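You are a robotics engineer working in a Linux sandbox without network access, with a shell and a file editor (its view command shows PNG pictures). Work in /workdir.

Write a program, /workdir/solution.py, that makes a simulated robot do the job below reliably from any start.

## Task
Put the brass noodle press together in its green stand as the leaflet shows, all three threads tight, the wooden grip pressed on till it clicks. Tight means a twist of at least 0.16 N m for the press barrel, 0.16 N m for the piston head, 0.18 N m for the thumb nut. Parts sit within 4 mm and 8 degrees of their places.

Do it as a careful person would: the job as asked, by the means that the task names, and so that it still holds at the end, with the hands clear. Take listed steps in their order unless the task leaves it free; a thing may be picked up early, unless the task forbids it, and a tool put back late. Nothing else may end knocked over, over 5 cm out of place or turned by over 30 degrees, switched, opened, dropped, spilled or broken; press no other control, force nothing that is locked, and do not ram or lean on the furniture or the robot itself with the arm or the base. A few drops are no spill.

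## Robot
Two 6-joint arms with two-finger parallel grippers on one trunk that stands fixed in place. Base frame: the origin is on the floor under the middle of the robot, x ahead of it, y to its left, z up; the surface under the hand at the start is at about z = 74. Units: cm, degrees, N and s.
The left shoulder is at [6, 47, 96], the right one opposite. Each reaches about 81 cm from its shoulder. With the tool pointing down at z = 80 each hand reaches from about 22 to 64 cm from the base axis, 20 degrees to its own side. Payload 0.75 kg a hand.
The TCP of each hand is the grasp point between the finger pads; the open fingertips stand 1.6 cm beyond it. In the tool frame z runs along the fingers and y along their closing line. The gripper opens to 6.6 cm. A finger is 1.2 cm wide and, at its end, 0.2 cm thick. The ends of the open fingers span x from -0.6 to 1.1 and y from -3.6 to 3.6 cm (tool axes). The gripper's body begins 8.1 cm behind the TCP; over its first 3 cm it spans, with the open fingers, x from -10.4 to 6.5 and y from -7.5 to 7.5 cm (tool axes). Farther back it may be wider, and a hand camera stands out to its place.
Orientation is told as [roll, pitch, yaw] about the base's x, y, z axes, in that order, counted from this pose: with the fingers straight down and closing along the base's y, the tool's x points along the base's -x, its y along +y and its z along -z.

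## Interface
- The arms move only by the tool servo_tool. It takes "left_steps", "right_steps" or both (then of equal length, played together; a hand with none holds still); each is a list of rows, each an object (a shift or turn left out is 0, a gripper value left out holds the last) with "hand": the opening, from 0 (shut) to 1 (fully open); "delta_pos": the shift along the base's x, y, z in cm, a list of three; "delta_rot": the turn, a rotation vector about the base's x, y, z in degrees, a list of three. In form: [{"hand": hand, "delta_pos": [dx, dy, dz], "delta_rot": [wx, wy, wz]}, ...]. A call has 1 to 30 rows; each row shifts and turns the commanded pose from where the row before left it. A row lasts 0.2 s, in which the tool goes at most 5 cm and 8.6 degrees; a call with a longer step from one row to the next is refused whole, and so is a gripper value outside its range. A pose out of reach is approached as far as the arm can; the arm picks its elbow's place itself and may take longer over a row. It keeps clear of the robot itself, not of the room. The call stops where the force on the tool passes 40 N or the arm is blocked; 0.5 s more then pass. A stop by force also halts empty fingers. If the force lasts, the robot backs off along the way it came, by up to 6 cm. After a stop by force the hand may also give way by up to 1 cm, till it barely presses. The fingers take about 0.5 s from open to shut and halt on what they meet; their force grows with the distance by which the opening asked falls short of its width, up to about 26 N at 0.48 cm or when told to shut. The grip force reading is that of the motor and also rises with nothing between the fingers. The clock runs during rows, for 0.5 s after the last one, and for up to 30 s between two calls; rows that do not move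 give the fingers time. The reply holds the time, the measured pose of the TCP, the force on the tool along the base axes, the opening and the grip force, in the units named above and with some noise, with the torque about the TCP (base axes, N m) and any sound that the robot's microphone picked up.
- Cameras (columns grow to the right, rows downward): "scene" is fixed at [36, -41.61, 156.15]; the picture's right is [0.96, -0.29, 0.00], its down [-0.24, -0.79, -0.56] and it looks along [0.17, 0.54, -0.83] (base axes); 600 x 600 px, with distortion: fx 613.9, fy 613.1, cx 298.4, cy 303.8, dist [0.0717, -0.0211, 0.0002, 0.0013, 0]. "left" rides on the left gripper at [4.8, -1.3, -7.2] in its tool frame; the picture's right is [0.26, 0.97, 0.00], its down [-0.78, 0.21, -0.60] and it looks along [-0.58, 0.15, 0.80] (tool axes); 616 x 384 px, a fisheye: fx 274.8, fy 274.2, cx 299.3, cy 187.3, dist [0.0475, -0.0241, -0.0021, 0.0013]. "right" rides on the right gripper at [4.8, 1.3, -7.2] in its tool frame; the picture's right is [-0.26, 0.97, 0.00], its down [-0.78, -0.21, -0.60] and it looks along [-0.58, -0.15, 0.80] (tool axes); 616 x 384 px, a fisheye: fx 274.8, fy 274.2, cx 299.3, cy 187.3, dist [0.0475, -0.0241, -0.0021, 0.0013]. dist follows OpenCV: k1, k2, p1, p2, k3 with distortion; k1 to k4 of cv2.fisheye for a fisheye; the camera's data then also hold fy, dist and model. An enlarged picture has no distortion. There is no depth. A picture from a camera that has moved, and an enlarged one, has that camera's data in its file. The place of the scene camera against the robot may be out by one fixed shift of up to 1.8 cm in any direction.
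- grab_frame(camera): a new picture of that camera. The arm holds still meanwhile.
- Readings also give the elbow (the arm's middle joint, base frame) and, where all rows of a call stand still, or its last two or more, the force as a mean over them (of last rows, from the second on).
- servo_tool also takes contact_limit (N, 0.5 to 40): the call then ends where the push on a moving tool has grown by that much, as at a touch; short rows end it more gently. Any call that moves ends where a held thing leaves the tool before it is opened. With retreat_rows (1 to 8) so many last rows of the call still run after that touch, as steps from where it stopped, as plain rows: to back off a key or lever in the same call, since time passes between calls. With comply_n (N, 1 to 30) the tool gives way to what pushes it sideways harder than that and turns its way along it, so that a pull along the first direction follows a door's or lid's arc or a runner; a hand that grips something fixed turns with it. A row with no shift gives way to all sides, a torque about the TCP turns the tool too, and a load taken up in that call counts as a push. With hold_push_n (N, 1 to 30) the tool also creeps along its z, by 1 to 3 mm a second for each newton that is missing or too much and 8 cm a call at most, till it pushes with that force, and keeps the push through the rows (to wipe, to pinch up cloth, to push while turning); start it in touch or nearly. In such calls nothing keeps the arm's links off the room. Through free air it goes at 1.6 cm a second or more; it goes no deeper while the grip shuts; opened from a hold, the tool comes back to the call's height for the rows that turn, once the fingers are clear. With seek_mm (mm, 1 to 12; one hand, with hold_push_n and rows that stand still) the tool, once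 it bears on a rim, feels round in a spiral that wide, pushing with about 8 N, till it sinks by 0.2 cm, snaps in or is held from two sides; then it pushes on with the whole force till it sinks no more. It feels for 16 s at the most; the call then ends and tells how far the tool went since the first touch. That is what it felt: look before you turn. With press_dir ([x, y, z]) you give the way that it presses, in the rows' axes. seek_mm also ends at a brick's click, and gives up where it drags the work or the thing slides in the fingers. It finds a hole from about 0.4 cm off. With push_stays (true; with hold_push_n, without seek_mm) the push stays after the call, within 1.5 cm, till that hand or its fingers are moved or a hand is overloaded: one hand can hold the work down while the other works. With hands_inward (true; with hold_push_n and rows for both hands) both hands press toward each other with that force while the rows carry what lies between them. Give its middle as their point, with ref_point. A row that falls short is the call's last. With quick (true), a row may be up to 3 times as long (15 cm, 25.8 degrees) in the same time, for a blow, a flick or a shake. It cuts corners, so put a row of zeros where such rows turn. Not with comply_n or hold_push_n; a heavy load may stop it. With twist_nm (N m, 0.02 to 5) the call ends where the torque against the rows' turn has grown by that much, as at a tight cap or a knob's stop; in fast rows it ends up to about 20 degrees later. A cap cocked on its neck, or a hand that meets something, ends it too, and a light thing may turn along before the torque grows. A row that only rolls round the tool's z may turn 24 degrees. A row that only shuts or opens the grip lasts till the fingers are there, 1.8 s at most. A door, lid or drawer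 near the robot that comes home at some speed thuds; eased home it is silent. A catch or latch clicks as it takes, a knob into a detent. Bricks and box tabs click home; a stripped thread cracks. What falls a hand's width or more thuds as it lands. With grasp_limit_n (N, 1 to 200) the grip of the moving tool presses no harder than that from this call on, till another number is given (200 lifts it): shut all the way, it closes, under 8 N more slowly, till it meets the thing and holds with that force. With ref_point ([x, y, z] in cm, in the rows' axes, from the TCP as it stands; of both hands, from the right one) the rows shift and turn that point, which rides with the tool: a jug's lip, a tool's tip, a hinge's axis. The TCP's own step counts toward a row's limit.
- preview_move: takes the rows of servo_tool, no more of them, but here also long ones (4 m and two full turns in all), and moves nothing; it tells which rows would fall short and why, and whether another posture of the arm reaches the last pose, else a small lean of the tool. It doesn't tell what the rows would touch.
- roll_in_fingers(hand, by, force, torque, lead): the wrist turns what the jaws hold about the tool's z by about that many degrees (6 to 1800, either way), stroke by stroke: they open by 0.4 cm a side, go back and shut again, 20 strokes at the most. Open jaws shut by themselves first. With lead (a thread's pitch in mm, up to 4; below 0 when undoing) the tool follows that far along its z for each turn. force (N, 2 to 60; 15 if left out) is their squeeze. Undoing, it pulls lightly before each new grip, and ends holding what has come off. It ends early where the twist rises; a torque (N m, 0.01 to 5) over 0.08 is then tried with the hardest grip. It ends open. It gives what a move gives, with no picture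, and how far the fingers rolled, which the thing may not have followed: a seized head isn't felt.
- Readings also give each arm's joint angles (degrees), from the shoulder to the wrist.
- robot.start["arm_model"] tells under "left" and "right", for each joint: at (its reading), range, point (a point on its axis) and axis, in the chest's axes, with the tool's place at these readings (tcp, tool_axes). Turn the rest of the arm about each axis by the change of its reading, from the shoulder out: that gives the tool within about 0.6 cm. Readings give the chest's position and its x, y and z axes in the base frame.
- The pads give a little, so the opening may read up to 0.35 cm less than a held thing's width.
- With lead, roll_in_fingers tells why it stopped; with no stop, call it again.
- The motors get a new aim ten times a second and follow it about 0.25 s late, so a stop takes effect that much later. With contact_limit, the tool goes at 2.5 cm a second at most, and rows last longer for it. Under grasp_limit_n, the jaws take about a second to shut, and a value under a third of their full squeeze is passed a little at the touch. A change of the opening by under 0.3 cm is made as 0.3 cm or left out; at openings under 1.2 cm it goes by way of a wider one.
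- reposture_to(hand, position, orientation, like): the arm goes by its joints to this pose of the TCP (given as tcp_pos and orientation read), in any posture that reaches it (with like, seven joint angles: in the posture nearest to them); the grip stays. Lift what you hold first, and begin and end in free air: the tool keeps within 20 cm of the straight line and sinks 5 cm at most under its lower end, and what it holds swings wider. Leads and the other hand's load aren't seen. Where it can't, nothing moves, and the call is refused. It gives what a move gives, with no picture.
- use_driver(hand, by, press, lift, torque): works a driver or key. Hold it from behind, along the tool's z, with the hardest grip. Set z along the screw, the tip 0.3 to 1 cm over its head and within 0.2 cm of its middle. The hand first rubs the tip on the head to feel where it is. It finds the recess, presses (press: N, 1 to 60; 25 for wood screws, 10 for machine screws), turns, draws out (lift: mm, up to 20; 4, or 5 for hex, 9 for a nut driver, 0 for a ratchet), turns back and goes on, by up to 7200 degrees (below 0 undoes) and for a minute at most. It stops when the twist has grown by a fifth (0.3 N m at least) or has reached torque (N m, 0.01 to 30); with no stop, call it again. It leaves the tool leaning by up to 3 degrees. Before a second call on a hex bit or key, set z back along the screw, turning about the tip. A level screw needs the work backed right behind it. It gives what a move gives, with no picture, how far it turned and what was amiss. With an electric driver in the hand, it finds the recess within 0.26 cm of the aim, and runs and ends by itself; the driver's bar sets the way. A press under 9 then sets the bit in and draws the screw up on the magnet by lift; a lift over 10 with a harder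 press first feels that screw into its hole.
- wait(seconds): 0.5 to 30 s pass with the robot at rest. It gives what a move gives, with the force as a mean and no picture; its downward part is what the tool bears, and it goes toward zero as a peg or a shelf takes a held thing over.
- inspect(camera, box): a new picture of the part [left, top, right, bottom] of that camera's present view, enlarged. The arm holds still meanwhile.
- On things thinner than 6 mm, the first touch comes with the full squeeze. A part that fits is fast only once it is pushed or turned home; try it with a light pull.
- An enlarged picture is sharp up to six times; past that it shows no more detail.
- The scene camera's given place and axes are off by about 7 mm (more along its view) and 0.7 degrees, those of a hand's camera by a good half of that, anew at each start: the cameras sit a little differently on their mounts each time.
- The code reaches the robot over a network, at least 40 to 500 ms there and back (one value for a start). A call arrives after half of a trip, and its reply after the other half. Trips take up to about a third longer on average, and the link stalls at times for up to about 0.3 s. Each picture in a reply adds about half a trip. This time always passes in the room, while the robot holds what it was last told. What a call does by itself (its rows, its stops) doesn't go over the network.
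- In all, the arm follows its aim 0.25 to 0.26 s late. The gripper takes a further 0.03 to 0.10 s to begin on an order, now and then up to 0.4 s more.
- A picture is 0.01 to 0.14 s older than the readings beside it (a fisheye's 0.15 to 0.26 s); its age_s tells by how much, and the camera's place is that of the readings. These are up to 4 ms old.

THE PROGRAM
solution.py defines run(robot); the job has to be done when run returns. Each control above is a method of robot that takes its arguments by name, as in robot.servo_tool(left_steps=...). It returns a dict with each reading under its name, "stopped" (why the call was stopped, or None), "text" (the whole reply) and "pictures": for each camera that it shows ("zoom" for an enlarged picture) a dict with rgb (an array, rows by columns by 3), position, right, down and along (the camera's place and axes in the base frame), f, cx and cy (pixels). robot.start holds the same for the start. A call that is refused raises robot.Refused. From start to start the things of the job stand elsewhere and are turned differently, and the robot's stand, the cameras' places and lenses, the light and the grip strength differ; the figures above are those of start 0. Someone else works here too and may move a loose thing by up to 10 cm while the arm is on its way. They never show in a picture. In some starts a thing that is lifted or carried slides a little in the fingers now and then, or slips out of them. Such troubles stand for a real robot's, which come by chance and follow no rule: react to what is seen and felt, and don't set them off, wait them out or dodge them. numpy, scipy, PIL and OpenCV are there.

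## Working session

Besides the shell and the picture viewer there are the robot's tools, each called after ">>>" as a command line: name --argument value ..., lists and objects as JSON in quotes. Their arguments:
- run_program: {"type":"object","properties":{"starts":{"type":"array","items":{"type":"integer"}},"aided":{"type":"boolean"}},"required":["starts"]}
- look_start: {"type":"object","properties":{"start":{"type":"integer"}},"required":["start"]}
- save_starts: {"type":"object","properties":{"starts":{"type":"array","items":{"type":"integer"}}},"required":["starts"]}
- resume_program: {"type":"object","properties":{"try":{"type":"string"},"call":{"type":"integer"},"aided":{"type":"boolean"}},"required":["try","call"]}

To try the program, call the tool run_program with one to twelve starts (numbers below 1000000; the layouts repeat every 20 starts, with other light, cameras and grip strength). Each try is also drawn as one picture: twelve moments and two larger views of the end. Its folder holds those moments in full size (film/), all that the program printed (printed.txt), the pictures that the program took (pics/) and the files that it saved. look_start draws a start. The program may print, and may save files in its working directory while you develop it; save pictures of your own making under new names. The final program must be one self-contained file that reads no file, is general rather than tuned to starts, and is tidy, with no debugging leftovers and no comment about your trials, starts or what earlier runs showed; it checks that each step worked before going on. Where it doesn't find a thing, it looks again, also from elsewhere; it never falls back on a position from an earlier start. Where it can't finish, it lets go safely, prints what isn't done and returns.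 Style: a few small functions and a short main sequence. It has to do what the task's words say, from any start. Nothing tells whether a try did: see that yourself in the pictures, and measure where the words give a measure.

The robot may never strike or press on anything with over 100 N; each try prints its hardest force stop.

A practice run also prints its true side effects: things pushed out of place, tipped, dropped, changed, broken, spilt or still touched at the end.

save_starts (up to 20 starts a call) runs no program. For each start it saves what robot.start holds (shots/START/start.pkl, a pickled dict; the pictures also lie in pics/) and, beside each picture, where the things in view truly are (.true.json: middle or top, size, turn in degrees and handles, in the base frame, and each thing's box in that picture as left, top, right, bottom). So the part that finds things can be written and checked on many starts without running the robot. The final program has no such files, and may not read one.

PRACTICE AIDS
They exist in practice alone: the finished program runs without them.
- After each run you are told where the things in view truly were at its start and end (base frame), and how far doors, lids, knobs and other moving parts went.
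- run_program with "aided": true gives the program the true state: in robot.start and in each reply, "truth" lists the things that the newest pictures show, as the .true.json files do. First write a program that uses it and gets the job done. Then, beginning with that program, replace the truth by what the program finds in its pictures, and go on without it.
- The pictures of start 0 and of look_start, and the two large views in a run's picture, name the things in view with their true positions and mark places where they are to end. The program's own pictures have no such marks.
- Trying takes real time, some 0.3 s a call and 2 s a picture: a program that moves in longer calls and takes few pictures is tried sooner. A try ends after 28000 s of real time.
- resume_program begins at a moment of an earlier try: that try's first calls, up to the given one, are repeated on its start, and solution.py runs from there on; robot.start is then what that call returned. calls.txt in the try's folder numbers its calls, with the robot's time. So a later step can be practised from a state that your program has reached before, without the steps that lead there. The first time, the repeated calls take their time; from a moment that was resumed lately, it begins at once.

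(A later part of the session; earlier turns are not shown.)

View /tmp/m.png

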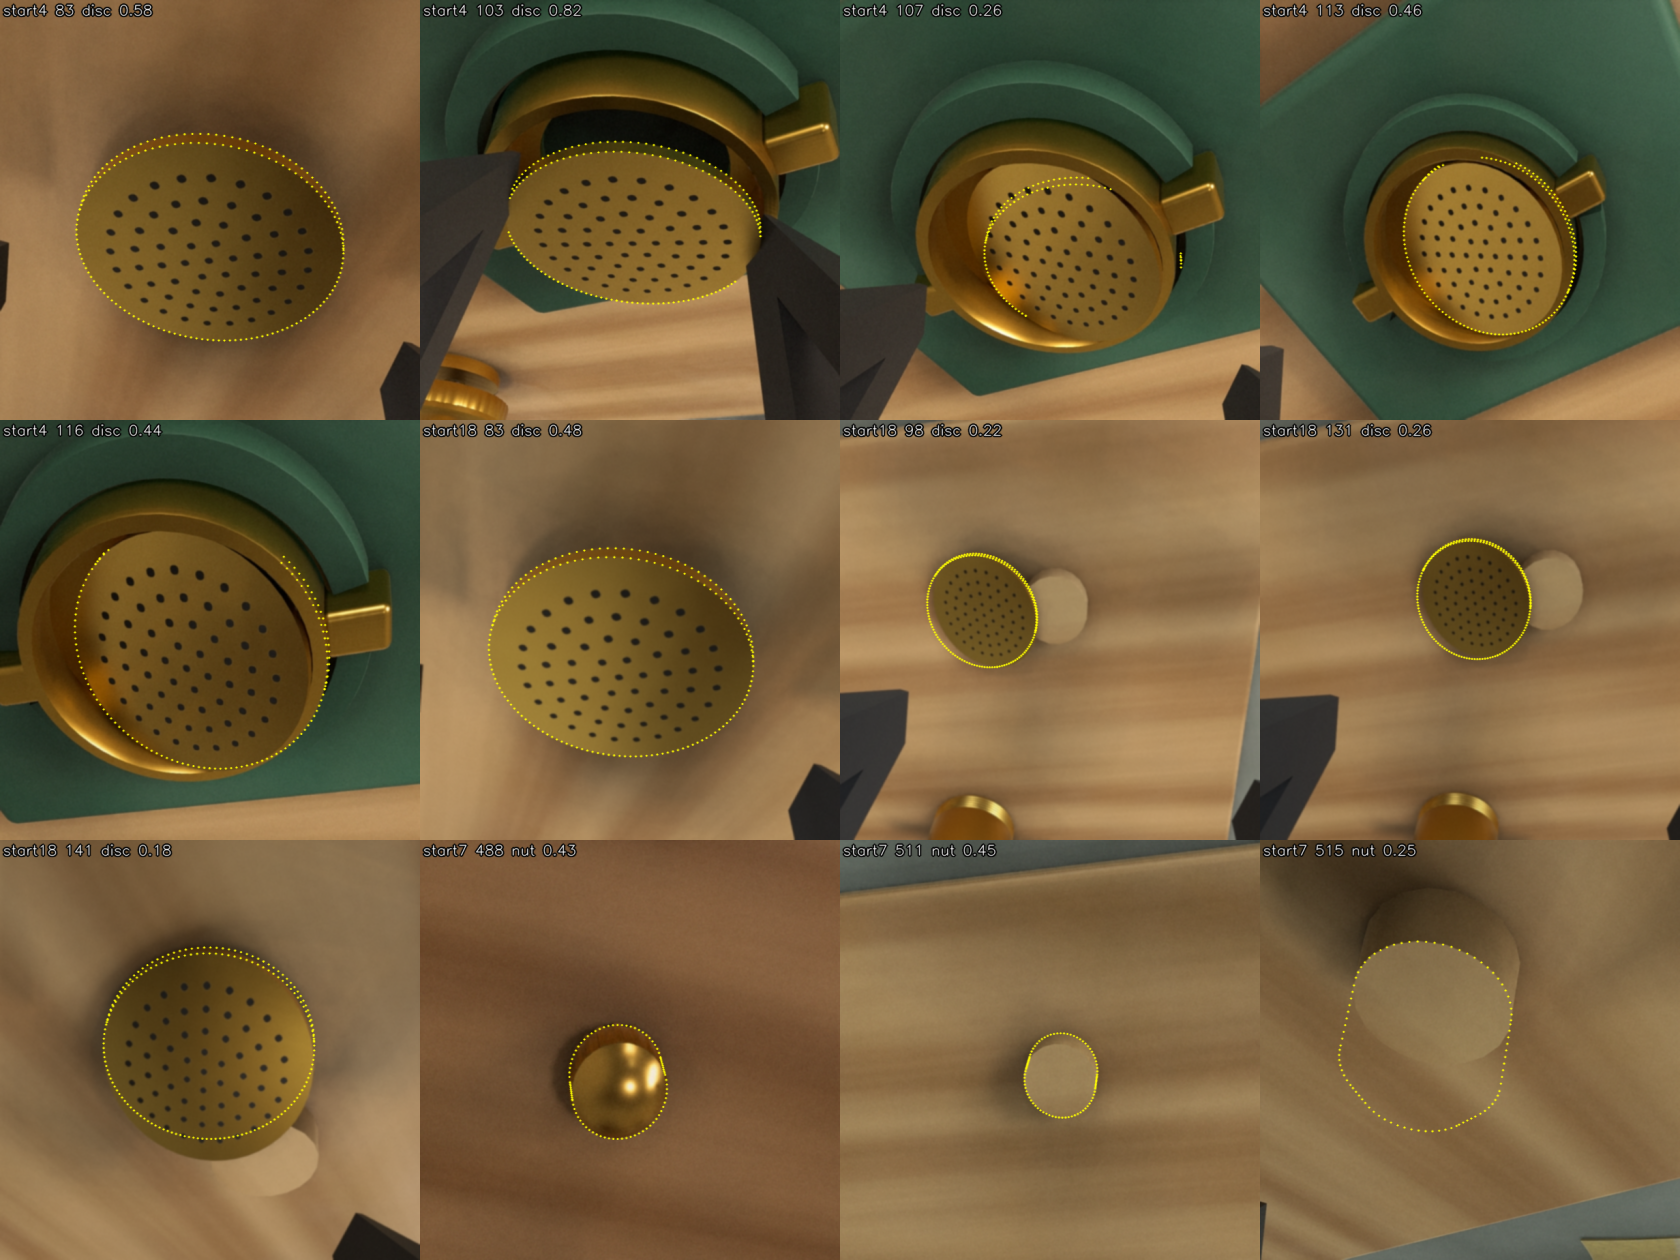

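```bash
cd /workdir; ls; wc -l src/*.py dev/*.py; cat src/a_geo.py src/b_arm.py
```

```text
__pycache__
dev
mk.sh
pics
res.sh
runs
shots
solution.py
src
start0
tools
    68 src/a_geo.py
   164 src/b_arm.py
   140 src/c_shapes.py
   112 src/d_see.py
   231 src/e_bench.py
   346 src/f_job.py
    27 dev/an1.py
    13 dev/an2.py
    16 dev/an3.py
   122 dev/b_arm_old.py
    58 dev/base0.py
    18 dev/cal2.py
    23 dev/cal3.py
    29 dev/cal4.py
    29 dev/e1.py
    33 dev/e2.py
    21 dev/e3.py
    18 dev/e4.py
    17 dev/e5.py
    33 dev/err1.py
    33 dev/err2.py
    15 dev/fing.py
    27 dev/fr1.py
    40 dev/fr2.py
    31 dev/fr3.py
     9 dev/geo1.py
    26 dev/geo2.py
    33 dev/geo3.py
    16 dev/jl.py
    23 dev/kin0.py
    37 dev/kp.py
    15 dev/kp2.py
    35 dev/kp3.py
    15 dev/kp4.py
    20 dev/kp5.py
    21 dev/kp6.py
    14 dev/ladder.py
    26 dev/lib.py
    14 dev/reach.py
    24 dev/show.py
     7 dev/show1.py
    26 dev/t1.py
     7 dev/t10.py
    11 dev/t2.py
    21 dev/t3.py
    15 dev/t4.py
    24 dev/t5.py
    13 dev/t6.py
     8 dev/t7.py
     9 dev/t8.py
    19 dev/t9.py
    18 dev/tw.py
   146 dev/vis0.py
   117 dev/wrap.py
    23 dev/x0.py
    20 dev/x1.py
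    25 dev/x2.py
    27 dev/x3.py
    21 dev/x4.py
    11 dev/x5.py
    17 dev/x6.py
     7 dev/y1.py
    10 dev/y2.py
  2594 total
"""Puts the noodle press together. Lengths are in cm, angles in degrees, poses are 4 x 4 matrices."""
from dataclasses import dataclass
from itertools import product

import cv2
import numpy as np
from numpy.linalg import inv, norm, solve
from scipy.optimize import least_squares
from scipy.spatial import ConvexHull
from scipy.spatial.transform import Rotation

UP = np.array([0.0, 0.0, 1.0])
DOWNWARD = np.diag([-1.0, 1.0, -1.0])
TABLE = 74.0


class Trouble(Exception):
    """A step could not be done."""


# ---------------------------------------------------------------- poses

def pose(place=(0, 0, 0), turn=(0, 0, 0)):
    T = np.eye(4)
    T[:3, :3], T[:3, 3] = cv2.Rodrigues(np.radians(np.array(turn, float)))[0], place
    return T


def turn_of(T):
    return Rotation.from_matrix(T[:3, :3]).as_rotvec(degrees=True)


def gap(A, B):
    """The shift and the turn, in the outer axes, that lead from pose A to pose B."""
    return np.r_[B[:3, 3] - A[:3, 3], turn_of(B @ inv(A))]


def moved(T, step):
    return pose(T[:3, 3] + step[:3], step[3:]) @ pose(-T[:3, 3]) @ T


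def raised(T, dz):
    return pose(UP * dz) @ T


def apply(T, points):
    return np.asarray(points) @ T[:3, :3].T + T[:3, 3]


def unit(v):
    return v / np.maximum(norm(v, axis=-1, keepdims=True), 1e-9)


def wrap(angle, period=360):
    return (angle + period / 2) % period - period / 2


def bearing(v):
    return np.degrees(np.arctan2(v[1], v[0]))


def tilt_of(T):
    return np.degrees(np.arccos(np.clip(T[2, 2], -1, 1)))


def leaning(point, lean, heading, back=0.0):
    """A hand pose whose fingers lean from plumb towards heading, with the TCP short of point by back."""
    return pose(point, UP * heading) @ pose(turn=(0, 180 - lean, 0)) @ pose((0, 0, -back))


# ---------------------------------------------------------------- the arms

class Arm:
    """One arm, steered in true coordinates: joint offsets, sag and joint friction are allowed for."""

    JOINTS = [0, 1, 3, 4, 5, 6]
    PLAY = np.array([0.22, 0.8, 0.45, 0.1, 0.15, 0.22])  # how far friction lets a joint trail its aim
    STRAIGHT = 12                                        # the reading of a straight elbow

    def __init__(self, robot, side):
        self.robot, self.side, self.sign = robot, side, 1 if side == "left" else -1
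        model, chest = robot.start["arm_model"][side], np.array(robot.start["chest position"])
        self.rest = np.array(model["at"])[self.JOINTS]
        self.points = np.array(model["point"])[self.JOINTS] + chest
        self.axes = unit(np.array(model["axis"])[self.JOINTS])
        self.tool = pose(model["tcp"] + chest, turn_of(np.array(model["tool_axes"]).T))
        self.offset = np.zeros(6)                       # true joint angles minus their readings
        self.trim = np.zeros(6)                         # the sag that the arm's own weight does not explain
        self.take(robot.start)
        self.aim = self.q + self.sag(self.q)
        self.camera = Camera(robot, side, self)

    def __getitem__(self, reading):
        return np.array(self.reply[f"{self.side}_{reading}"])

    def take(self, reply):
        self.reply = reply
        T = pose(self["tcp_pos"])
        T[:3, :3] = Rotation.from_euler("xyz", self["orientation"], degrees=True).as_matrix() @ DOWNWARD
        self.q = self.ik(T, self["joint angles"][self.JOINTS])

    @property
    def pose(self):
        return self.fk(self.q + self.offset)

    def fk(self, q, jacobian=False, along=0):
        T, axes, points = np.eye(4), [], []
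        for axis, point, angle in zip(self.axes, self.points, q - self.rest):
            axes.append(T[:3, :3] @ axis)
            points.append(apply(T, point))
            turn = pose(point, axis * angle)
            turn[:3, 3] = apply(turn, -point)
            T = T @ turn
        T = T @ self.tool @ pose((0, 0, along))
        return (T, np.c_[np.radians(np.cross(axes, T[:3, 3] - points)), axes].T) if jacobian else T

    def ik(self, T, q):
        """The joint angles near q for pose T; if it is out of reach, they come with a straight elbow."""
        q = np.array(q, float)
        for _ in range(25):
            now, J = self.fk(q, True)
            miss = gap(now, T)
            if norm(miss) < 1e-3:
                return q
            step = solve(J.T @ J + 1e-4 * np.eye(6), J.T @ miss)
            q += step / max(1, np.abs(step).max() / 20)
            q[2] = max(q[2], self.STRAIGHT)
        return np.r_[q[:2], self.STRAIGHT, q[3:]]

    def sag(self, q):
        """What the joints' aims have to add to readings q to bear the arm, friction aside."""
        wrist, tool = (self.fk(q, True, along)[1][2] for along in (-20, 0))
        return self.trim + (0, 2.44 * wrist[1] - 1.6 * wrist[2], 0.98 * wrist[2], 1.86 * tool[3], 1.08 * tool[4], 0)

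    def reach(self, T, q):
        """The joint readings near q for a true pose, which is drawn in towards the shoulder if it lies too far out."""
        inward = unit(self.points[1] - T[:3, 3]) * (1, 1, 0)
        for pull in np.arange(0, 15, 0.5):
            found = self.ik(pose(inward * pull) @ T, q + self.offset) - self.offset
            if found[1] < 68 and found[2] > 30:
                return found
        raise Trouble(f"the {self.side} arm cannot reach {T[:3, 3].round()}")

    def facing(self, point):
        return bearing(point - self.points[1])

    def ease(self, T):
        """How many degrees a pose leaves to the nearest joint limit, a straight elbow or a straight wrist."""
        q = self.ik(T, [self.facing(apply(T, (0, 0, -20))) * self.axes[0, 2], 30, 80, 0, 45, 0])
        q = wrap(q if wrap(q[4]) > 0 else q * [1, 1, 1, 1, -1, 1] + [0, 0, 0, 180, 0, 180])
        return min(67 - q[1], q[2] - 32, 125 - abs(q[3]), q[4] - 10, 120 - q[4], 165 - abs(q[5]))

    def send(self, aims, hand=None, **options):
        """Plays rows through the given joint aims and lets the arm come to rest; tells whether all of them ran."""
        poses, rows = [self.fk(q) for q in (self.aim, *aims, aims[-1], aims[-1])], []
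        for step in map(gap, poses, poses[1:]):
            count = int(max(norm(step[:3]) / 4.8, norm(step[3:]) / 8.4)) + 1
            row = {"delta_pos": (step[:3] / count).tolist(), "delta_rot": (step[3:] / count).tolist()}
            rows += [row if hand is None else {**row, "hand": hand}] * count
        for first in range(0, len(rows), 30):
            self.take(self.robot.servo_tool(**{f"{self.side}_steps": rows[first:first + 30]}, **options))
            if self.reply["stopped"] or "out of reach" in self.reply["text"]:
                self.trim = np.zeros(6)
                self.aim = self.q + 0.8 * self.sag(self.q)
                return False
        self.aim = aims[-1]
        return True

    def move(self, *aims):
        if not self.send(aims):
            raise Trouble(f"the {self.side} arm was stopped: {self.reply['stopped'] or 'out of reach'}")

    def course(self, path):
        """Joint aims that go through true poses, leading each joint by its sag and its friction."""
        q, aims, lead = self.q, [], self.aim - self.q - self.sag(self.q)
        for A, B in zip((self.pose, *path), path):
            way = gap(A, B)
            count = int(max(norm(way[:3]) / 2.5, norm(way[3:]) / 6.5)) + 1
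            for i in range(count):
                step = self.reach(moved(A, way * (i + 1) / count), q) - q
                q, lead = q + step, np.clip(lead + 4 * step, -self.PLAY, self.PLAY)
                aims.append(q + self.sag(q) + lead)
        return aims

    def go(self, *path):
        """A move through free air, which also shows how far the joints sag."""
        self.move(*self.course(path))
        lead = self.aim - self.q - self.sag(self.q)
        self.trim += lead - np.clip(lead, -self.PLAY, self.PLAY)

    def shifted(self, shift):
        """The present aim after a shift without any turn of the hand."""
        aim = self.ik(pose(shift) @ self.fk(self.aim), self.aim)
        if aim[2] == self.STRAIGHT:
            raise Trouble(f"the {self.side} arm is at the end of its reach")
        return aim

    def miss(self, T, point):
        """What is missing for a point that rides with the hand to be where pose T puts it."""
        return point - apply(self.pose @ inv(T), point)

    def settle(self, T, point, within):
        """Brings the hand to T. Each correction swings up and comes down anew, so that friction always acts alike."""
        if norm(gap(self.pose, T)[:3]) > 1 or norm(gap(self.pose, T)[3:]) > 1.5:
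            self.go(raised(T, 1))
        for _ in range(7):
            miss = self.miss(T, point)
            if norm(miss[:2]) < within and abs(miss[2]) < 0.25:
                return
            goal, J, wrist = self.shifted(miss), self.fk(self.q, True)[1], self.fk(self.q, True, -20)[1][:3, :3]
            swings = (0.8, 0, 0), (0, -3, 2.5 * np.sign(solve(wrist, UP)[2]))
            aside, up = (solve(J, np.r_[wrist @ swing, 0, 0, 0]) for swing in swings)
            self.move(*[goal + (up + aside) * k for k in (0.5, 1, 1)],
                      *[goal + up * k for k in (0.8, 0.6, 0.4, 0.25, 0.12, 0.05, 0)])

    def lower(self, T, point):
        """Sinks straight down to T in short steps, or till something holds the hand up; returns what is left."""
        lost, start = 0.0, self.miss(T, point)
        miss = start
        while miss[2] < -0.07 and lost < 0.5 + 1.5 * (miss[2] - start[2] < 0.3):
            steer = 0.5 * (norm(miss[:2]) > 0.08 and lost < 0.15)
            step = np.r_[miss[:2] * steer, np.clip(0.6 * miss[2], -0.7, -0.15)]
            self.move(self.shifted(step / 2), self.shifted(step))
            before, miss = miss[2], self.miss(T, point)
            lost = 0 if miss[2] - before > -0.6 * step[2] else lost + before - step[2] - miss[2]
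        if lost > 0.3:
            self.move(self.shifted(UP * lost))
        return -miss[2]

    def grip(self, width):
        self.send([self.aim], hand=width / 6.6)
        return float(self["opening"])
```

```bash
cd /workdir; cat src/c_shapes.py src/d_see.py
```

```text
# ---------------------------------------------------------------- shapes

SPACING = 0.12


def line(a, b):
    """Points along a straight edge, each followed by the edge's direction."""
    count = int(norm(b - a) / SPACING + 0.5)
    return np.c_[a + np.outer((np.arange(count) + 0.5) / max(count, 1), b - a), np.tile(unit(b - a), (count, 1))]


class Lathe:
    """A turned body: an outline of (radius, height) pairs swept round an upright axis that stands at x."""

    def __init__(self, *outline, x=0.0, slot=0.0):
        self.outline, self.foot, self.slot = np.array(outline, float), np.array([x, 0, 0]), slot
        self.sides = np.roll(self.outline, -1, 0) - self.outline

    def edges(self, eye):
        eye, found = eye - self.foot, []
        for (r, z), side, last in zip(self.outline, self.sides, np.roll(self.sides, 1, 0)):
            angles = np.linspace(0, 2 * np.pi, int(2 * np.pi * r / SPACING), endpoint=False)
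            out = np.c_[np.cos(angles), np.sin(angles), 0 * angles]
            before, after = (dz * (out @ eye - r) > dr * (eye[2] - z) for dr, dz in (last, side))
            shows = (before != after) | (before & (unit(side) @ unit(last) < 0.5))
            found.append(np.c_[r * out + z * UP, -out[:, 1], out[:, 0], out[:, 2]][shows])
            cosine = (r + side[0] / side[1] * (eye[2] - z)) / norm(eye[:2]) if side[1] > 0 else 1
            for sign in (1, -1) if abs(cosine) < 1 else ():
                angle = np.arctan2(eye[1], eye[0]) + sign * np.arccos(cosine)
                plane = np.array([[np.cos(angle), np.sin(angle), 0], UP])
                found.append(line((r, z) @ plane, ((r, z) + side) @ plane))
        found = np.vstack(found)
        return found[np.abs(found[:, 1]) >= self.slot] + np.r_[self.foot, 0, 0, 0]

    def hides(self, eye, points):
        (x, y, z), (dx, dy, dz) = (points - self.foot).T, unit(eye - points).T
        (radius, base), (widening, rise) = self.outline.T[..., None], self.sides.T[..., None]
        rise = np.where(rise == 0, 1e-4, rise)
        r, dr = radius + widening / rise * (z - base), widening / rise * dz
        a, b, c = dx * dx + dy * dy - dr * dr, x * dx + y * dy - r * dr, x * x + y * y - r * r
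        with np.errstate(all="ignore"):
            hits = (np.sqrt(b * b - a * c) * [[[1]], [[-1]]] - b) / a
            return ((hits > 0.05) & (np.abs((z + hits * dz - base) / rise - 0.5) <= 0.5)).any((0, 1))


class Block:
    """A convex body round the given corners, grown by a rounded skin. Edges under shade are lost in its shadow."""

    def __init__(self, corners, skin=0.0, shade=-np.inf):
        self.hull, self.skin, self.shade = ConvexHull(list(corners)), skin, shade

    def edges(self, eye):
        hull, found = self.hull, [np.zeros((0, 6))]
        facing = hull.equations @ np.r_[eye, 1] > 0
        for face, corner in zip(*np.nonzero(facing[:, None] & ~facing[hull.neighbors])):
            a, b = hull.points[np.delete(hull.simplices[face], corner)]
            out = unit(np.cross(b - a, eye - a))
            out *= self.skin * np.sign(out @ (a - hull.points.mean(0)))
            found.append(line(a + out, b + out))
        found = np.vstack(found)
        return found[found[:, 2] > self.shade]

    def hides(self, eye, points):
        normals, offsets = self.hull.equations[:, :3], self.hull.equations[:, 3] - 0.6 * self.skin
        slope = unit(eye - points) @ normals.T + 1e-9
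        crossing = -(points @ normals.T + offsets) / slope
        return np.where(slope > 0, crossing, np.inf).min(1) > np.where(slope < 0, crossing, 0).max(1)

    def distance(self, points):
        return (points @ self.hull.equations[:, :3].T + self.hull.equations[:, 3]).max(1) - self.skin


def bar(xs, ys, zs, skin=0.0, shade=-np.inf):
    return Block(product(*[(low + skin, high - skin) for low, high in (xs, ys, zs)]), skin, shade)


def gripper(opening):
    """The fingers, the rail behind them, the camera and the housing opposite it, in the tool's axes."""
    sections = [((-0.45, 0.65), (0, 0.2), 1.6), ((-2.4, 2.1), (0.5, 2.4), -3.5), ((-3, 3), (0.7, 2.9), -6)]
    fingers = [Block(((x, side * (opening / 2 + y), z) for xs, ys, z in sections for x, y in product(xs, ys)), 0.1)
               for side in (1, -1)]
    return fingers + [bar((-2.9, 2.9), (-7.5, 7.5), (-20, -6.8)), bar((3, 6.6), (-2.6, 2.6), (-8.8, -6.4), 1),
                      bar((-10.4, 0), (-3, 3), (-14, -8.1))]


SHAPES = {
    "stand": [Lathe((3.08, 1.4), (3.69, 1.4), (3.69, 2.11), (3.08, 2.11), slot=0.8),
              bar((-6.98, 6.98), (-5.48, 5.48), (0.18, 1.4), 0.38, 0.7)],
    "barrel": [Lathe((2.36, 0), (2.48, 0), (2.48, 8.47), (2.36, 8.47))],
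    "head": [Lathe((0, 0), (2.05, 0), (2.05, 0.61), (0.6, 0.61), (0.6, 1.62), (2.89, 1.62), (2.89, 2.84), (1.09, 2.99),
                   (0.95, 4.2), (0.6, 4.2), (0.6, 9.38), (1.2, 9.8), (1.2, 10.1), (0.5, 10.1), (0.5, 11.33),
                   (0.3, 11.63), (0.3, 12.73), (0.19, 12.9), (0, 12.9))],
    "ring": [Lathe((2, 0), (2.88, 0), (2.88, 1.5), (2.62, 1.5), (2.62, 0.23), (2, 0.23)),
             bar((2.7, 3.97), (-0.43, 0.43), (0, 1.2), 0.08), bar((-3.97, -2.7), (-0.43, 0.43), (0, 1.2), 0.08)],
    "disc": [Lathe((0, 0), (2.4, 0), (2.4, 0.21), (0, 0.21))],
    "crank": [Lathe((0.53, 0), (1.13, 0), (1.13, 1.5), (0.53, 1.5)),
              bar((0.8, 6), (-0.6, 0.6), (0, 0.8), 0.1), bar((-6, -0.8), (-0.6, 0.6), (0, 0.8), 0.1),
              Lathe((0, 0.8), (0.4, 0.8), (0.4, 3.37), (0.28, 3.7), (0, 3.7), x=5.2),
              Lathe((0, 0.8), (0.58, 0.8), (0.77, 1.07), (0.8, 1.46), (0.5, 1.92), (0, 2), x=-5.2)],
    "grip": [Lathe((0, 0), (1.02, 0), (1.056, 2.99), (1.244, 3.58), (1.05, 4.19), (0, 4.4))],
    "nut": [Lathe((0, 0), (1.275, 0), (1.275, 1.2), (0.89, 1.6), (0.29, 1.77), (0, 1.78))],
    "washer": [Lathe((0.353, 0), (1.082, 0), (1.082, 0.3), (0.353, 0.3))],
    "block": [bar((-1.7, 1.7), (-0.4, 0.4), (0, 0.8), 0.05)],
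}


class Thing:
    """A shape at a pose that is known to within doubt, a covariance of shifts and turns in its own axes."""

    def __init__(self, name, T, *spread):
        self.name, self.solids, self.hand = name, SHAPES[name], None
        self.pose, self.doubt = T, np.zeros((6, 6))
        self.loosen(*spread)

    @property
    def pose(self):
        return self.hand.pose @ self.local if self.hand else self.local

    @pose.setter
    def pose(self, T):
        self.local = inv(self.hand.pose) @ T if self.hand else T

    @property
    def spread(self):
        return np.sqrt(self.doubt.diagonal()[:3].max())

    def ride(self, hand):
        self.origin = self.pose
        self.hand, self.pose = hand, self.origin

    def loosen(self, across, up, tilt, yaw=0.01):
        self.doubt = self.doubt + np.diag(np.square([across, across, up, tilt, tilt, yaw]))

    def outline(self, first=0):
        """Points all round the thing's solids from the given one on, in the base frame."""
        eyes = np.array([(90, 40, 70), (-90, -40, 70), (-40, 90, 70), (0.1, 0, 90)])
        edges = [solid.edges(eye)[::3] for solid in self.solids[first:] for eye in eyes]
        return apply(self.pose, np.vstack([np.zeros((0, 6)), *edges])[:, :3])


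# ---------------------------------------------------------------- seeing

def camera_pose(picture):
    return pose(picture["position"], turn_of(np.array([picture[axis] for axis in ("right", "down", "along")]).T))


def sample(image, pixels):
    pixels = np.float32(pixels)
    return cv2.remap(image, pixels[..., 0], pixels[..., 1], cv2.INTER_LINEAR)


class View:
    """An enlarged picture with its camera's true pose. Screens are (solid, pose) pairs that may hide things."""

    def __init__(self, picture, T, screens=()):
        self.pose, self.screens = T, list(screens)
        self.focal, self.centre = picture["f"], np.array([picture["cx"], picture["cy"]])
        self.image = cv2.GaussianBlur(np.float32(picture["rgb"]), (0, 0), 0.9)

    def pixels(self, points):
        seen = apply(inv(self.pose), points)
        return seen[..., :2] / np.maximum(seen[..., 2:], 0.1) * self.focal + self.centre

    def scale(self, T):
        """Pixels per cm at a pose."""
        return self.focal / max(apply(inv(self.pose), T[:3, 3])[2], 1)

    def inside(self, pixels, margin=3):
        return ((pixels > margin) & (pixels < np.array(self.image.shape[1::-1]) - margin - 1)).all(-1)

    def edges(self, solids, T, screens=()):
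        """The edge points of solids at pose T that nothing hides, in their own axes, and their normals in the picture."""
        eye = self.pose[:3, 3]
        found = np.vstack([solid.edges(apply(inv(T), eye)) for solid in solids])
        for solid, S in [(solid, T) for solid in solids] + list(screens):
            found = found[~solid.hides(apply(inv(S), eye), apply(inv(S) @ T, found[:, :3]))]
        along = self.pixels(apply(T, found[:, :3] + 0.01 * found[:, 3:])) - self.pixels(apply(T, found[:, :3]))
        return found[:, :3], unit(along[:, ::-1] * [1, -1])

    def grain(self, T, size=0.06):
        """For each pixel, how clearly an edge runs through it, as a vector at twice its angle; for things near T."""
        blur = max(1.2, size * self.scale(T))
        image = cv2.GaussianBlur(np.log(self.image + 25), (0, 0), blur)
        gx, gy = (cv2.Sobel(image, -1, *order) * blur / 8 for order in ((1, 0), (0, 1)))
        return np.dstack([(gx * gx - gy * gy).sum(2), (2 * gx * gy).sum(2)]) / ((gx * gx + gy * gy).sum(2) + 0.04 ** 2)[..., None]

    def agreement(self, grain, points, normals):
        """How well edge points (..., n, 3) agree with the picture: 1 at best, about 0 by chance."""
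        wanted = np.c_[normals[:, 0] ** 2 - normals[:, 1] ** 2, 2 * normals.prod(1)]
        found = sample(grain, self.pixels(points).reshape(-1, len(normals), 2))
        return found.reshape(len(found), -1) @ wanted.ravel() / (len(normals) + 3)

    def agrees(self, grain, solids, T):
        points, normals = self.edges(solids, T, self.screens)
        return self.agreement(grain, apply(T, points), normals)[0] if len(points) else 0.0

    def crossings(self, pixels, normals, reach):
        """Offsets and strengths of the picture's edges along the normals through the given pixels."""
        steps = np.arange(-reach - 2, reach + 3)
        rays = pixels[:, None] + steps[:, None] * normals[:, None]
        profile = np.mean([sample(self.image, rays + side * normals[:, None, ::-1] * [1, -1]) for side in (-2, 0, 2)], 0)
        slope = norm(profile[:, 2:] - profile[:, :-2], axis=2)
        left, middle, right = slope[:, :-2], slope[:, 1:-1], slope[:, 2:]
        peak = (middle > left) & (middle >= right) & self.inside(rays[:, 2:-2])
        contrast = (middle / (norm(profile[:, 2:-2], axis=2) + 40)) ** 2
        offsets = steps[2:-2] + peak * (left - right) / np.minimum(2 * (left + right) - 4 * middle, -1e-6)
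        return offsets, peak * contrast / (contrast + 0.08 ** 2)


def search(view, grain, thing, solids):
    """The likely shift of a thing that brings its solids into best agreement with the picture: (agreement, pose)."""
    T = thing.pose
    points, normals = view.edges(solids, T, view.screens)
    if len(points) < 20:
        return 0.0, T
    every = len(points) // 100 + 1
    doubt = T[:3, :3] @ thing.doubt[:3, :3] @ T[:3, :3].T
    sideways = np.linalg.svd([T[:3, 3] - view.pose[:3, 3]])[2][1:]
    spread = sideways @ doubt @ sideways.T
    reach = 3 * np.sqrt(np.diag(spread))
    step = max(2 / view.scale(T), 0.04, reach.max() / 35)
    grid = np.array(list(product(*[step * np.arange(-n, n + 1) for n in (reach // step)])))
    odds = (grid @ inv(spread) * grid).sum(1)
    shifts = grid[odds < 9] @ inv(spread) @ sideways @ doubt
    scores = view.agreement(grain, apply(T, points[::every]) + shifts[:, None], normals[::every])
    best = np.argmax(scores - 0.004 * odds[odds < 9])
    return scores[best], pose(shifts[best]) @ T


def refine(view, thing, T):
    """Draws a thing from pose T onto the picture's edges, weighed against what was known: (pose, doubt, match)."""
    scale, prior = view.scale(T), inv(thing.doubt)
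    finest = np.hypot(0.9, 0.012 * scale)
    nudges = [pose(step[:3], step[3:]) for step in np.eye(6) * 1e-3]
    for blur in np.geomspace(2 * finest + (0.06 + 0.2 * thing.spread) * scale, finest, 8):
        points, normals = view.edges(thing.solids, T, view.screens)
        pixels = view.pixels(apply(T, points))
        points, normals, pixels = (a[view.inside(pixels)] for a in (points, normals, pixels))
        if len(points) < 20:
            return T, thing.doubt, 0.0
        J = np.array([((view.pixels(apply(T @ N, points)) - pixels) * normals).sum(1) for N in nudges]).T * 1e3
        offsets, strengths = view.crossings(pixels, normals, int(3 * blur + 1))
        known, step = gap(np.eye(4), inv(T) @ thing.pose), np.zeros(6)
        for _ in range(5):
            shares = strengths * np.exp(-0.5 * ((offsets - (J @ step)[:, None]) / blur) ** 2)
            weights = 0.25 / blur ** 2 / (shares.sum(1) + 0.15)
            information = prior + J.T * weights * shares.sum(1) @ J
            step = solve(information, prior @ known + J.T * weights @ (shares * offsets).sum(1))
        T = T @ pose(step[:3], step[3:])
    return T, inv(information), shares.max(1).sum() / (len(points) + 10)
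```

```bash
cd /workdir; cat src/e_bench.py
```

```text
class Camera:
    """A camera, fixed or on an arm, with its true mount as far as that is known."""

    def __init__(self, robot, name, arm=None):
        self.robot, self.name, self.arm, self.lens = robot, name, arm, robot.start["pictures"][name]
        self.given = (inv(arm.pose) if arm else np.eye(4)) @ camera_pose(self.lens)
        self.mount = self.given

    @property
    def pose(self):
        return self.arm.pose @ self.mount if self.arm else self.mount

    def box(self, points, margin):
        """A square part of the picture that shows the points with a margin in cm, as far as they are in view."""
        seen, size = apply(inv(self.pose), points), np.array(self.lens["rgb"].shape[1::-1])
        angles = np.arctan2(norm(seen[:, :2], axis=1), seen[:, 2])[:, None]
        radii = angles if self.lens["model"] == "fisheye" else np.tan(np.minimum(angles, 1.4))
        pixels = unit(seen[:, :2]) * radii * self.lens["f"] * (1 + 0.05 * angles ** 2) + (self.lens["cx"], self.lens["cy"])
        margin = margin * self.lens["f"] / norm(seen.mean(0))
        low, high = np.clip(pixels.min(0) - margin, 0, size), np.clip(pixels.max(0) + margin, 0, size)
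        half = np.clip((high - low).max(), 80, size.min()) / 2
        middle = np.clip((low + high) / 2, half, size - half)
        return np.round([*(middle - half), *(middle + half)]).astype(int).tolist()

    def view(self, box):
        picture = self.robot.inspect(camera=self.name, box=box)["pictures"]["zoom"]
        if not self.arm:
            return View(picture, self.pose)
        self.arm.q = self.arm.ik(camera_pose(picture) @ inv(self.given), self.arm.q)
        return View(picture, self.pose, [(finger, self.arm.pose) for finger in gripper(self.arm["opening"])[:2]])


# ---------------------------------------------------------------- finding things

class Bench:
    """The two arms, the fixed camera and all that is known of the things."""

    def __init__(self, robot):
        self.arms, self.scene = [Arm(robot, "left"), Arm(robot, "right")], Camera(robot, "scene")
        self.things, self.spots = {}, None

    def __getitem__(self, name):
        return self.things[name]

    def others(self, name):
        return [thing for thing in self.things.values() if thing.name != name]

    def ceiling(self):
        """The height of the tallest thing that stands on the bench, or may stand there."""
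        tops = [thing.outline()[:, 2].max() for thing in self.things.values() if not thing.hand]
        return max([*tops, TABLE + 14])

    def look(self, camera, name, *slack):
        """Looks for a thing where it is thought to be, with some slack, then with more; tells whether it is there."""
        thing, fits = self[name], []
        for share in (1, 2.5):
            thing.loosen(*np.multiply(slack, share))
            view = camera.view(camera.box(thing.outline(), 0.6 + 3 * thing.spread))
            view.screens += [(solid, other.pose) for other in self.others(name) for solid in other.solids]
            _, T = search(view, view.grain(thing.pose, 0.04 + 0.12 * thing.spread), thing, thing.solids)
            T, doubt, match = refine(view, thing, T)
            fits.append((match / share ** 0.1, T, doubt))
            if match > 0.36:
                break
        match, T, doubt = max(fits, key=lambda fit: fit[0])
        if match > 0.25:
            thing.pose, thing.doubt = T, doubt
        return match > 0.25


def best_turn(view, grain, solids, T):
    turns = [T @ pose(turn=UP * yaw) for yaw in range(0, 360 if len(solids) > 1 else 1, 3)]
    return max(turns, key=lambda S: view.agrees(grain, solids, S))


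def find(name, sights):
    """The best fit for a shape at any turn, among sights of (view, its grain, places in it); None if none is good."""
    solids, fits = SHAPES[name], []
    guesses = [(*search(view, grain, Thing(name, pose(spot), 1.5, 0.1, 0.1), solids[:1]), view, grain)
               for view, grain, spots in sights for spot in spots]
    for _, T, view, grain in sorted(guesses, key=lambda guess: -guess[0])[:8]:
        thing = Thing(name, best_turn(view, grain, solids, T), 1, 0.6, 0.2, 3 if len(solids) > 1 else 0.01)
        thing.pose, thing.doubt, _ = refine(view, thing, thing.pose)
        fits.append((view.agrees(grain, solids, thing.pose), thing))
    agreement, thing = max(fits, key=lambda fit: fit[0])
    return thing if agreement > 0.45 else None


def overhead(camera):
    """The table as seen by a camera, redrawn from above at 1 cm a pixel: (places, shares of red, green and blue)."""
    places = np.dstack(np.meshgrid(np.arange(20.0, 85), np.arange(-60.0, 61), TABLE + 1.5))
    view = camera.view(camera.box(places.reshape(-1, 3), 0))
    colours = sample(view.image, view.pixels(places))
    return places, colours / (colours.sum(2, keepdims=True) + 10)


def largest_patch(mask):
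    mask = cv2.morphologyEx(np.uint8(mask), cv2.MORPH_OPEN, np.ones((4, 4)))
    count, labels = cv2.connectedComponents(mask)
    return (labels == max(range(1, count), key=lambda label: (labels == label).sum(), default=-1))


def find_stand(bench, camera):
    """Finds the green stand, and the places on and round the wooden board where the parts may be."""
    places, shares = overhead(camera)
    red, green, blue = np.moveaxis(shares, 2, 0)
    felt, wood = largest_patch(green - red > 0.05), largest_patch(red - blue > 0.13)
    if not felt.any() or not wood.any():
        return False
    middle = places[felt].mean(0) - UP
    view = camera.view(camera.box(middle + np.vstack([np.eye(3), -np.eye(3)]), 13))
    stand = find("stand", [(view, view.grain(pose(middle)), [middle])])
    if stand:
        stand.pose = stand.pose @ pose(turn=UP * 180 * (stand.pose[1, 0] > 0))
        board = cv2.fillConvexPoly(np.zeros(wood.shape), cv2.convexHull(cv2.findNonZero(np.uint8(wood))), 1)
        bench.things["stand"], bench.spots = stand, places[::6, ::6][cv2.dilate(board, np.ones((9, 9)))[::6, ::6] > 0]
    return bool(stand)


def lookout(bench, arm, point, lean=10, swing=0, rise=0):
    """An easy hand pose, clear above all things and leaning at least so far, from which the camera sees point."""
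    for lean in range(lean, 50, 4):
        T = leaning(point, lean, arm.facing(point) + swing) @ pose(-arm.camera.given[:3, 3])
        ray = T[:3, :3] @ (-0.22, 0, 1)
        T = pose(ray * (bench.ceiling() + 4 + rise - T[2, 3]) / ray[2]) @ T
        if arm.ease(T) > 18:
            break
    return T


def travel(bench, arm, T):
    """Takes a hand to pose T by way of a height at which it and its load clear all things."""
    hanging = [arm.pose[2, 3] - thing.pose[2, 3] for thing in bench.things.values() if thing.hand is arm]
    height = bench.ceiling() + 1.5 + max([2, *hanging])
    arm.go(*[raised(S, max(height - S[2, 3], 0)) for S in (arm.pose, T)], T)


def park(bench, arm):
    T = leaning((25, 32 * arm.sign, 97), 5, -40 * arm.sign)
    if norm(gap(arm.pose, T)[:3]) > 4:
        travel(bench, arm, T)


def take_turn(bench, arm):
    park(bench, bench.arms[arm is bench.arms[0]])
    return arm


def overlook(bench, point, rise=0):
    """Brings the nearer hand to where it looks down on point as steeply as it can; returns that arm."""
    arm = take_turn(bench, min(bench.arms, key=lambda arm: norm(point - arm.points[1])))
    travel(bench, arm, lookout(bench, arm, point, rise=rise))
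    return arm


def sights(bench, by_hand):
    """Pictures of the board, piece by piece, from the fixed camera or from the hands."""
    for strip in np.array_split(bench.spots[np.argsort(bench.spots[:, 1])], 4):
        for spots in np.array_split(strip[np.argsort(strip[:, 0])], 2):
            spots, camera = np.c_[spots[:, :2], np.full(len(spots), bench["stand"].pose[2, 3])], bench.scene
            if by_hand:
                camera = overlook(bench, spots.mean(0), 6).camera
            view = camera.view(camera.box(np.vstack([spots, spots + 8 * UP]), 6))
            yield view, view.grain(pose(spots.mean(0))), spots


def blank(view, grain, thing):
    """Wipes a known thing off a picture's grain, so that it is not taken for another."""
    for solid in thing.solids:
        edges = solid.edges(apply(inv(thing.pose), view.pose[:3, 3]))[:, :3]
        hull = cv2.convexHull(np.int32(view.pixels(apply(thing.pose, edges))))
        cv2.drawContours(grain, [hull], 0, (0, 0), cv2.FILLED)
        cv2.drawContours(grain, [hull], 0, (0, 0), int(0.3 * view.scale(thing.pose)) + 1)


def survey(bench, names, by_hand=False):
    """Looks over the whole board for the named parts, the plainest first."""
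    for arm in () if by_hand else bench.arms:
        park(bench, arm)
    seen = list(sights(bench, by_hand))
    for name in [name for name in SHAPES if name in names]:
        for (view, grain, _), thing in product(seen, bench.others(name)):
            blank(view, grain, thing)
        if thing := find(name, seen):
            bench.things[name] = thing


def seek_stand(bench):
    """Looks for the stand with the fixed camera, then from above with each hand."""
    for arm in bench.arms:
        park(bench, arm)
    if find_stand(bench, bench.scene):
        return
    for arm in bench.arms:
        if find_stand(bench, overlook(bench, np.array([50, 8 * arm.sign, TABLE]), 20).camera):
            return
    raise Trouble("the stand is not to be seen")


# ---------------------------------------------------------------- calibration

def calibrate(bench):
    """Finds the arms' joint offsets, the cameras' mounts and the stand's pose from views of the stand."""
    stand, shots, x = bench["stand"], [], np.zeros(28)
    rough = pose(stand.pose[:3, 3], UP * bearing(stand.pose[:, 0]))
    likely = np.r_[np.tile(np.repeat([2.5, 0.4, 0.4], [6, 3, 3]), 2), 1.2, 1.2, 1, 1.5]

    def misfit(x):
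        for arm, own in zip(bench.arms, x[:24].reshape(2, 12)):
            arm.offset, arm.camera.mount = own[:6], pose(own[6:9], own[9:]) @ arm.camera.given
        stand.pose = rough @ pose(x[24:27], UP * x[27])
        errors = [gap(arm.fk(q + arm.offset) @ arm.camera.mount @ seen, stand.pose) for arm, q, seen in shots]
        errors = errors / np.repeat([0.04, 0.15], 3)
        trust = (1 + (errors ** 2).mean(1, keepdims=True)) ** -0.25
        return np.r_[np.ravel(errors * trust), x / likely]

    for arm in bench.arms:
        slack, count = (1.5, 1.5, 3, 3), len(shots)
        take_turn(bench, arm)
        for lean, swing, rise in [(18, 0, 12), (18, 0, 0), (22, 45, 0), (42, 50, 0), (40, 0, 10), (42, -50, 0), (22, -45, 0)]:
            travel(bench, arm, lookout(bench, arm, stand.pose[:3, 3], lean, swing, rise))
            if bench.look(arm.camera, "stand", *slack):
                shots.append((arm, arm.q, inv(arm.camera.pose) @ stand.pose))
                x = least_squares(misfit, x, x_scale=likely, ftol=1e-2, method="lm").x
                misfit(x)
                slack = (0.8, 0.8, 2, 2)
        if len(shots) < count + 5:
            raise Trouble(f"the {arm.side} camera does not see the stand")
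    bench.scene.mount = pose(stand.pose[:3, 3] - rough[:3, 3]) @ bench.scene.mount
```

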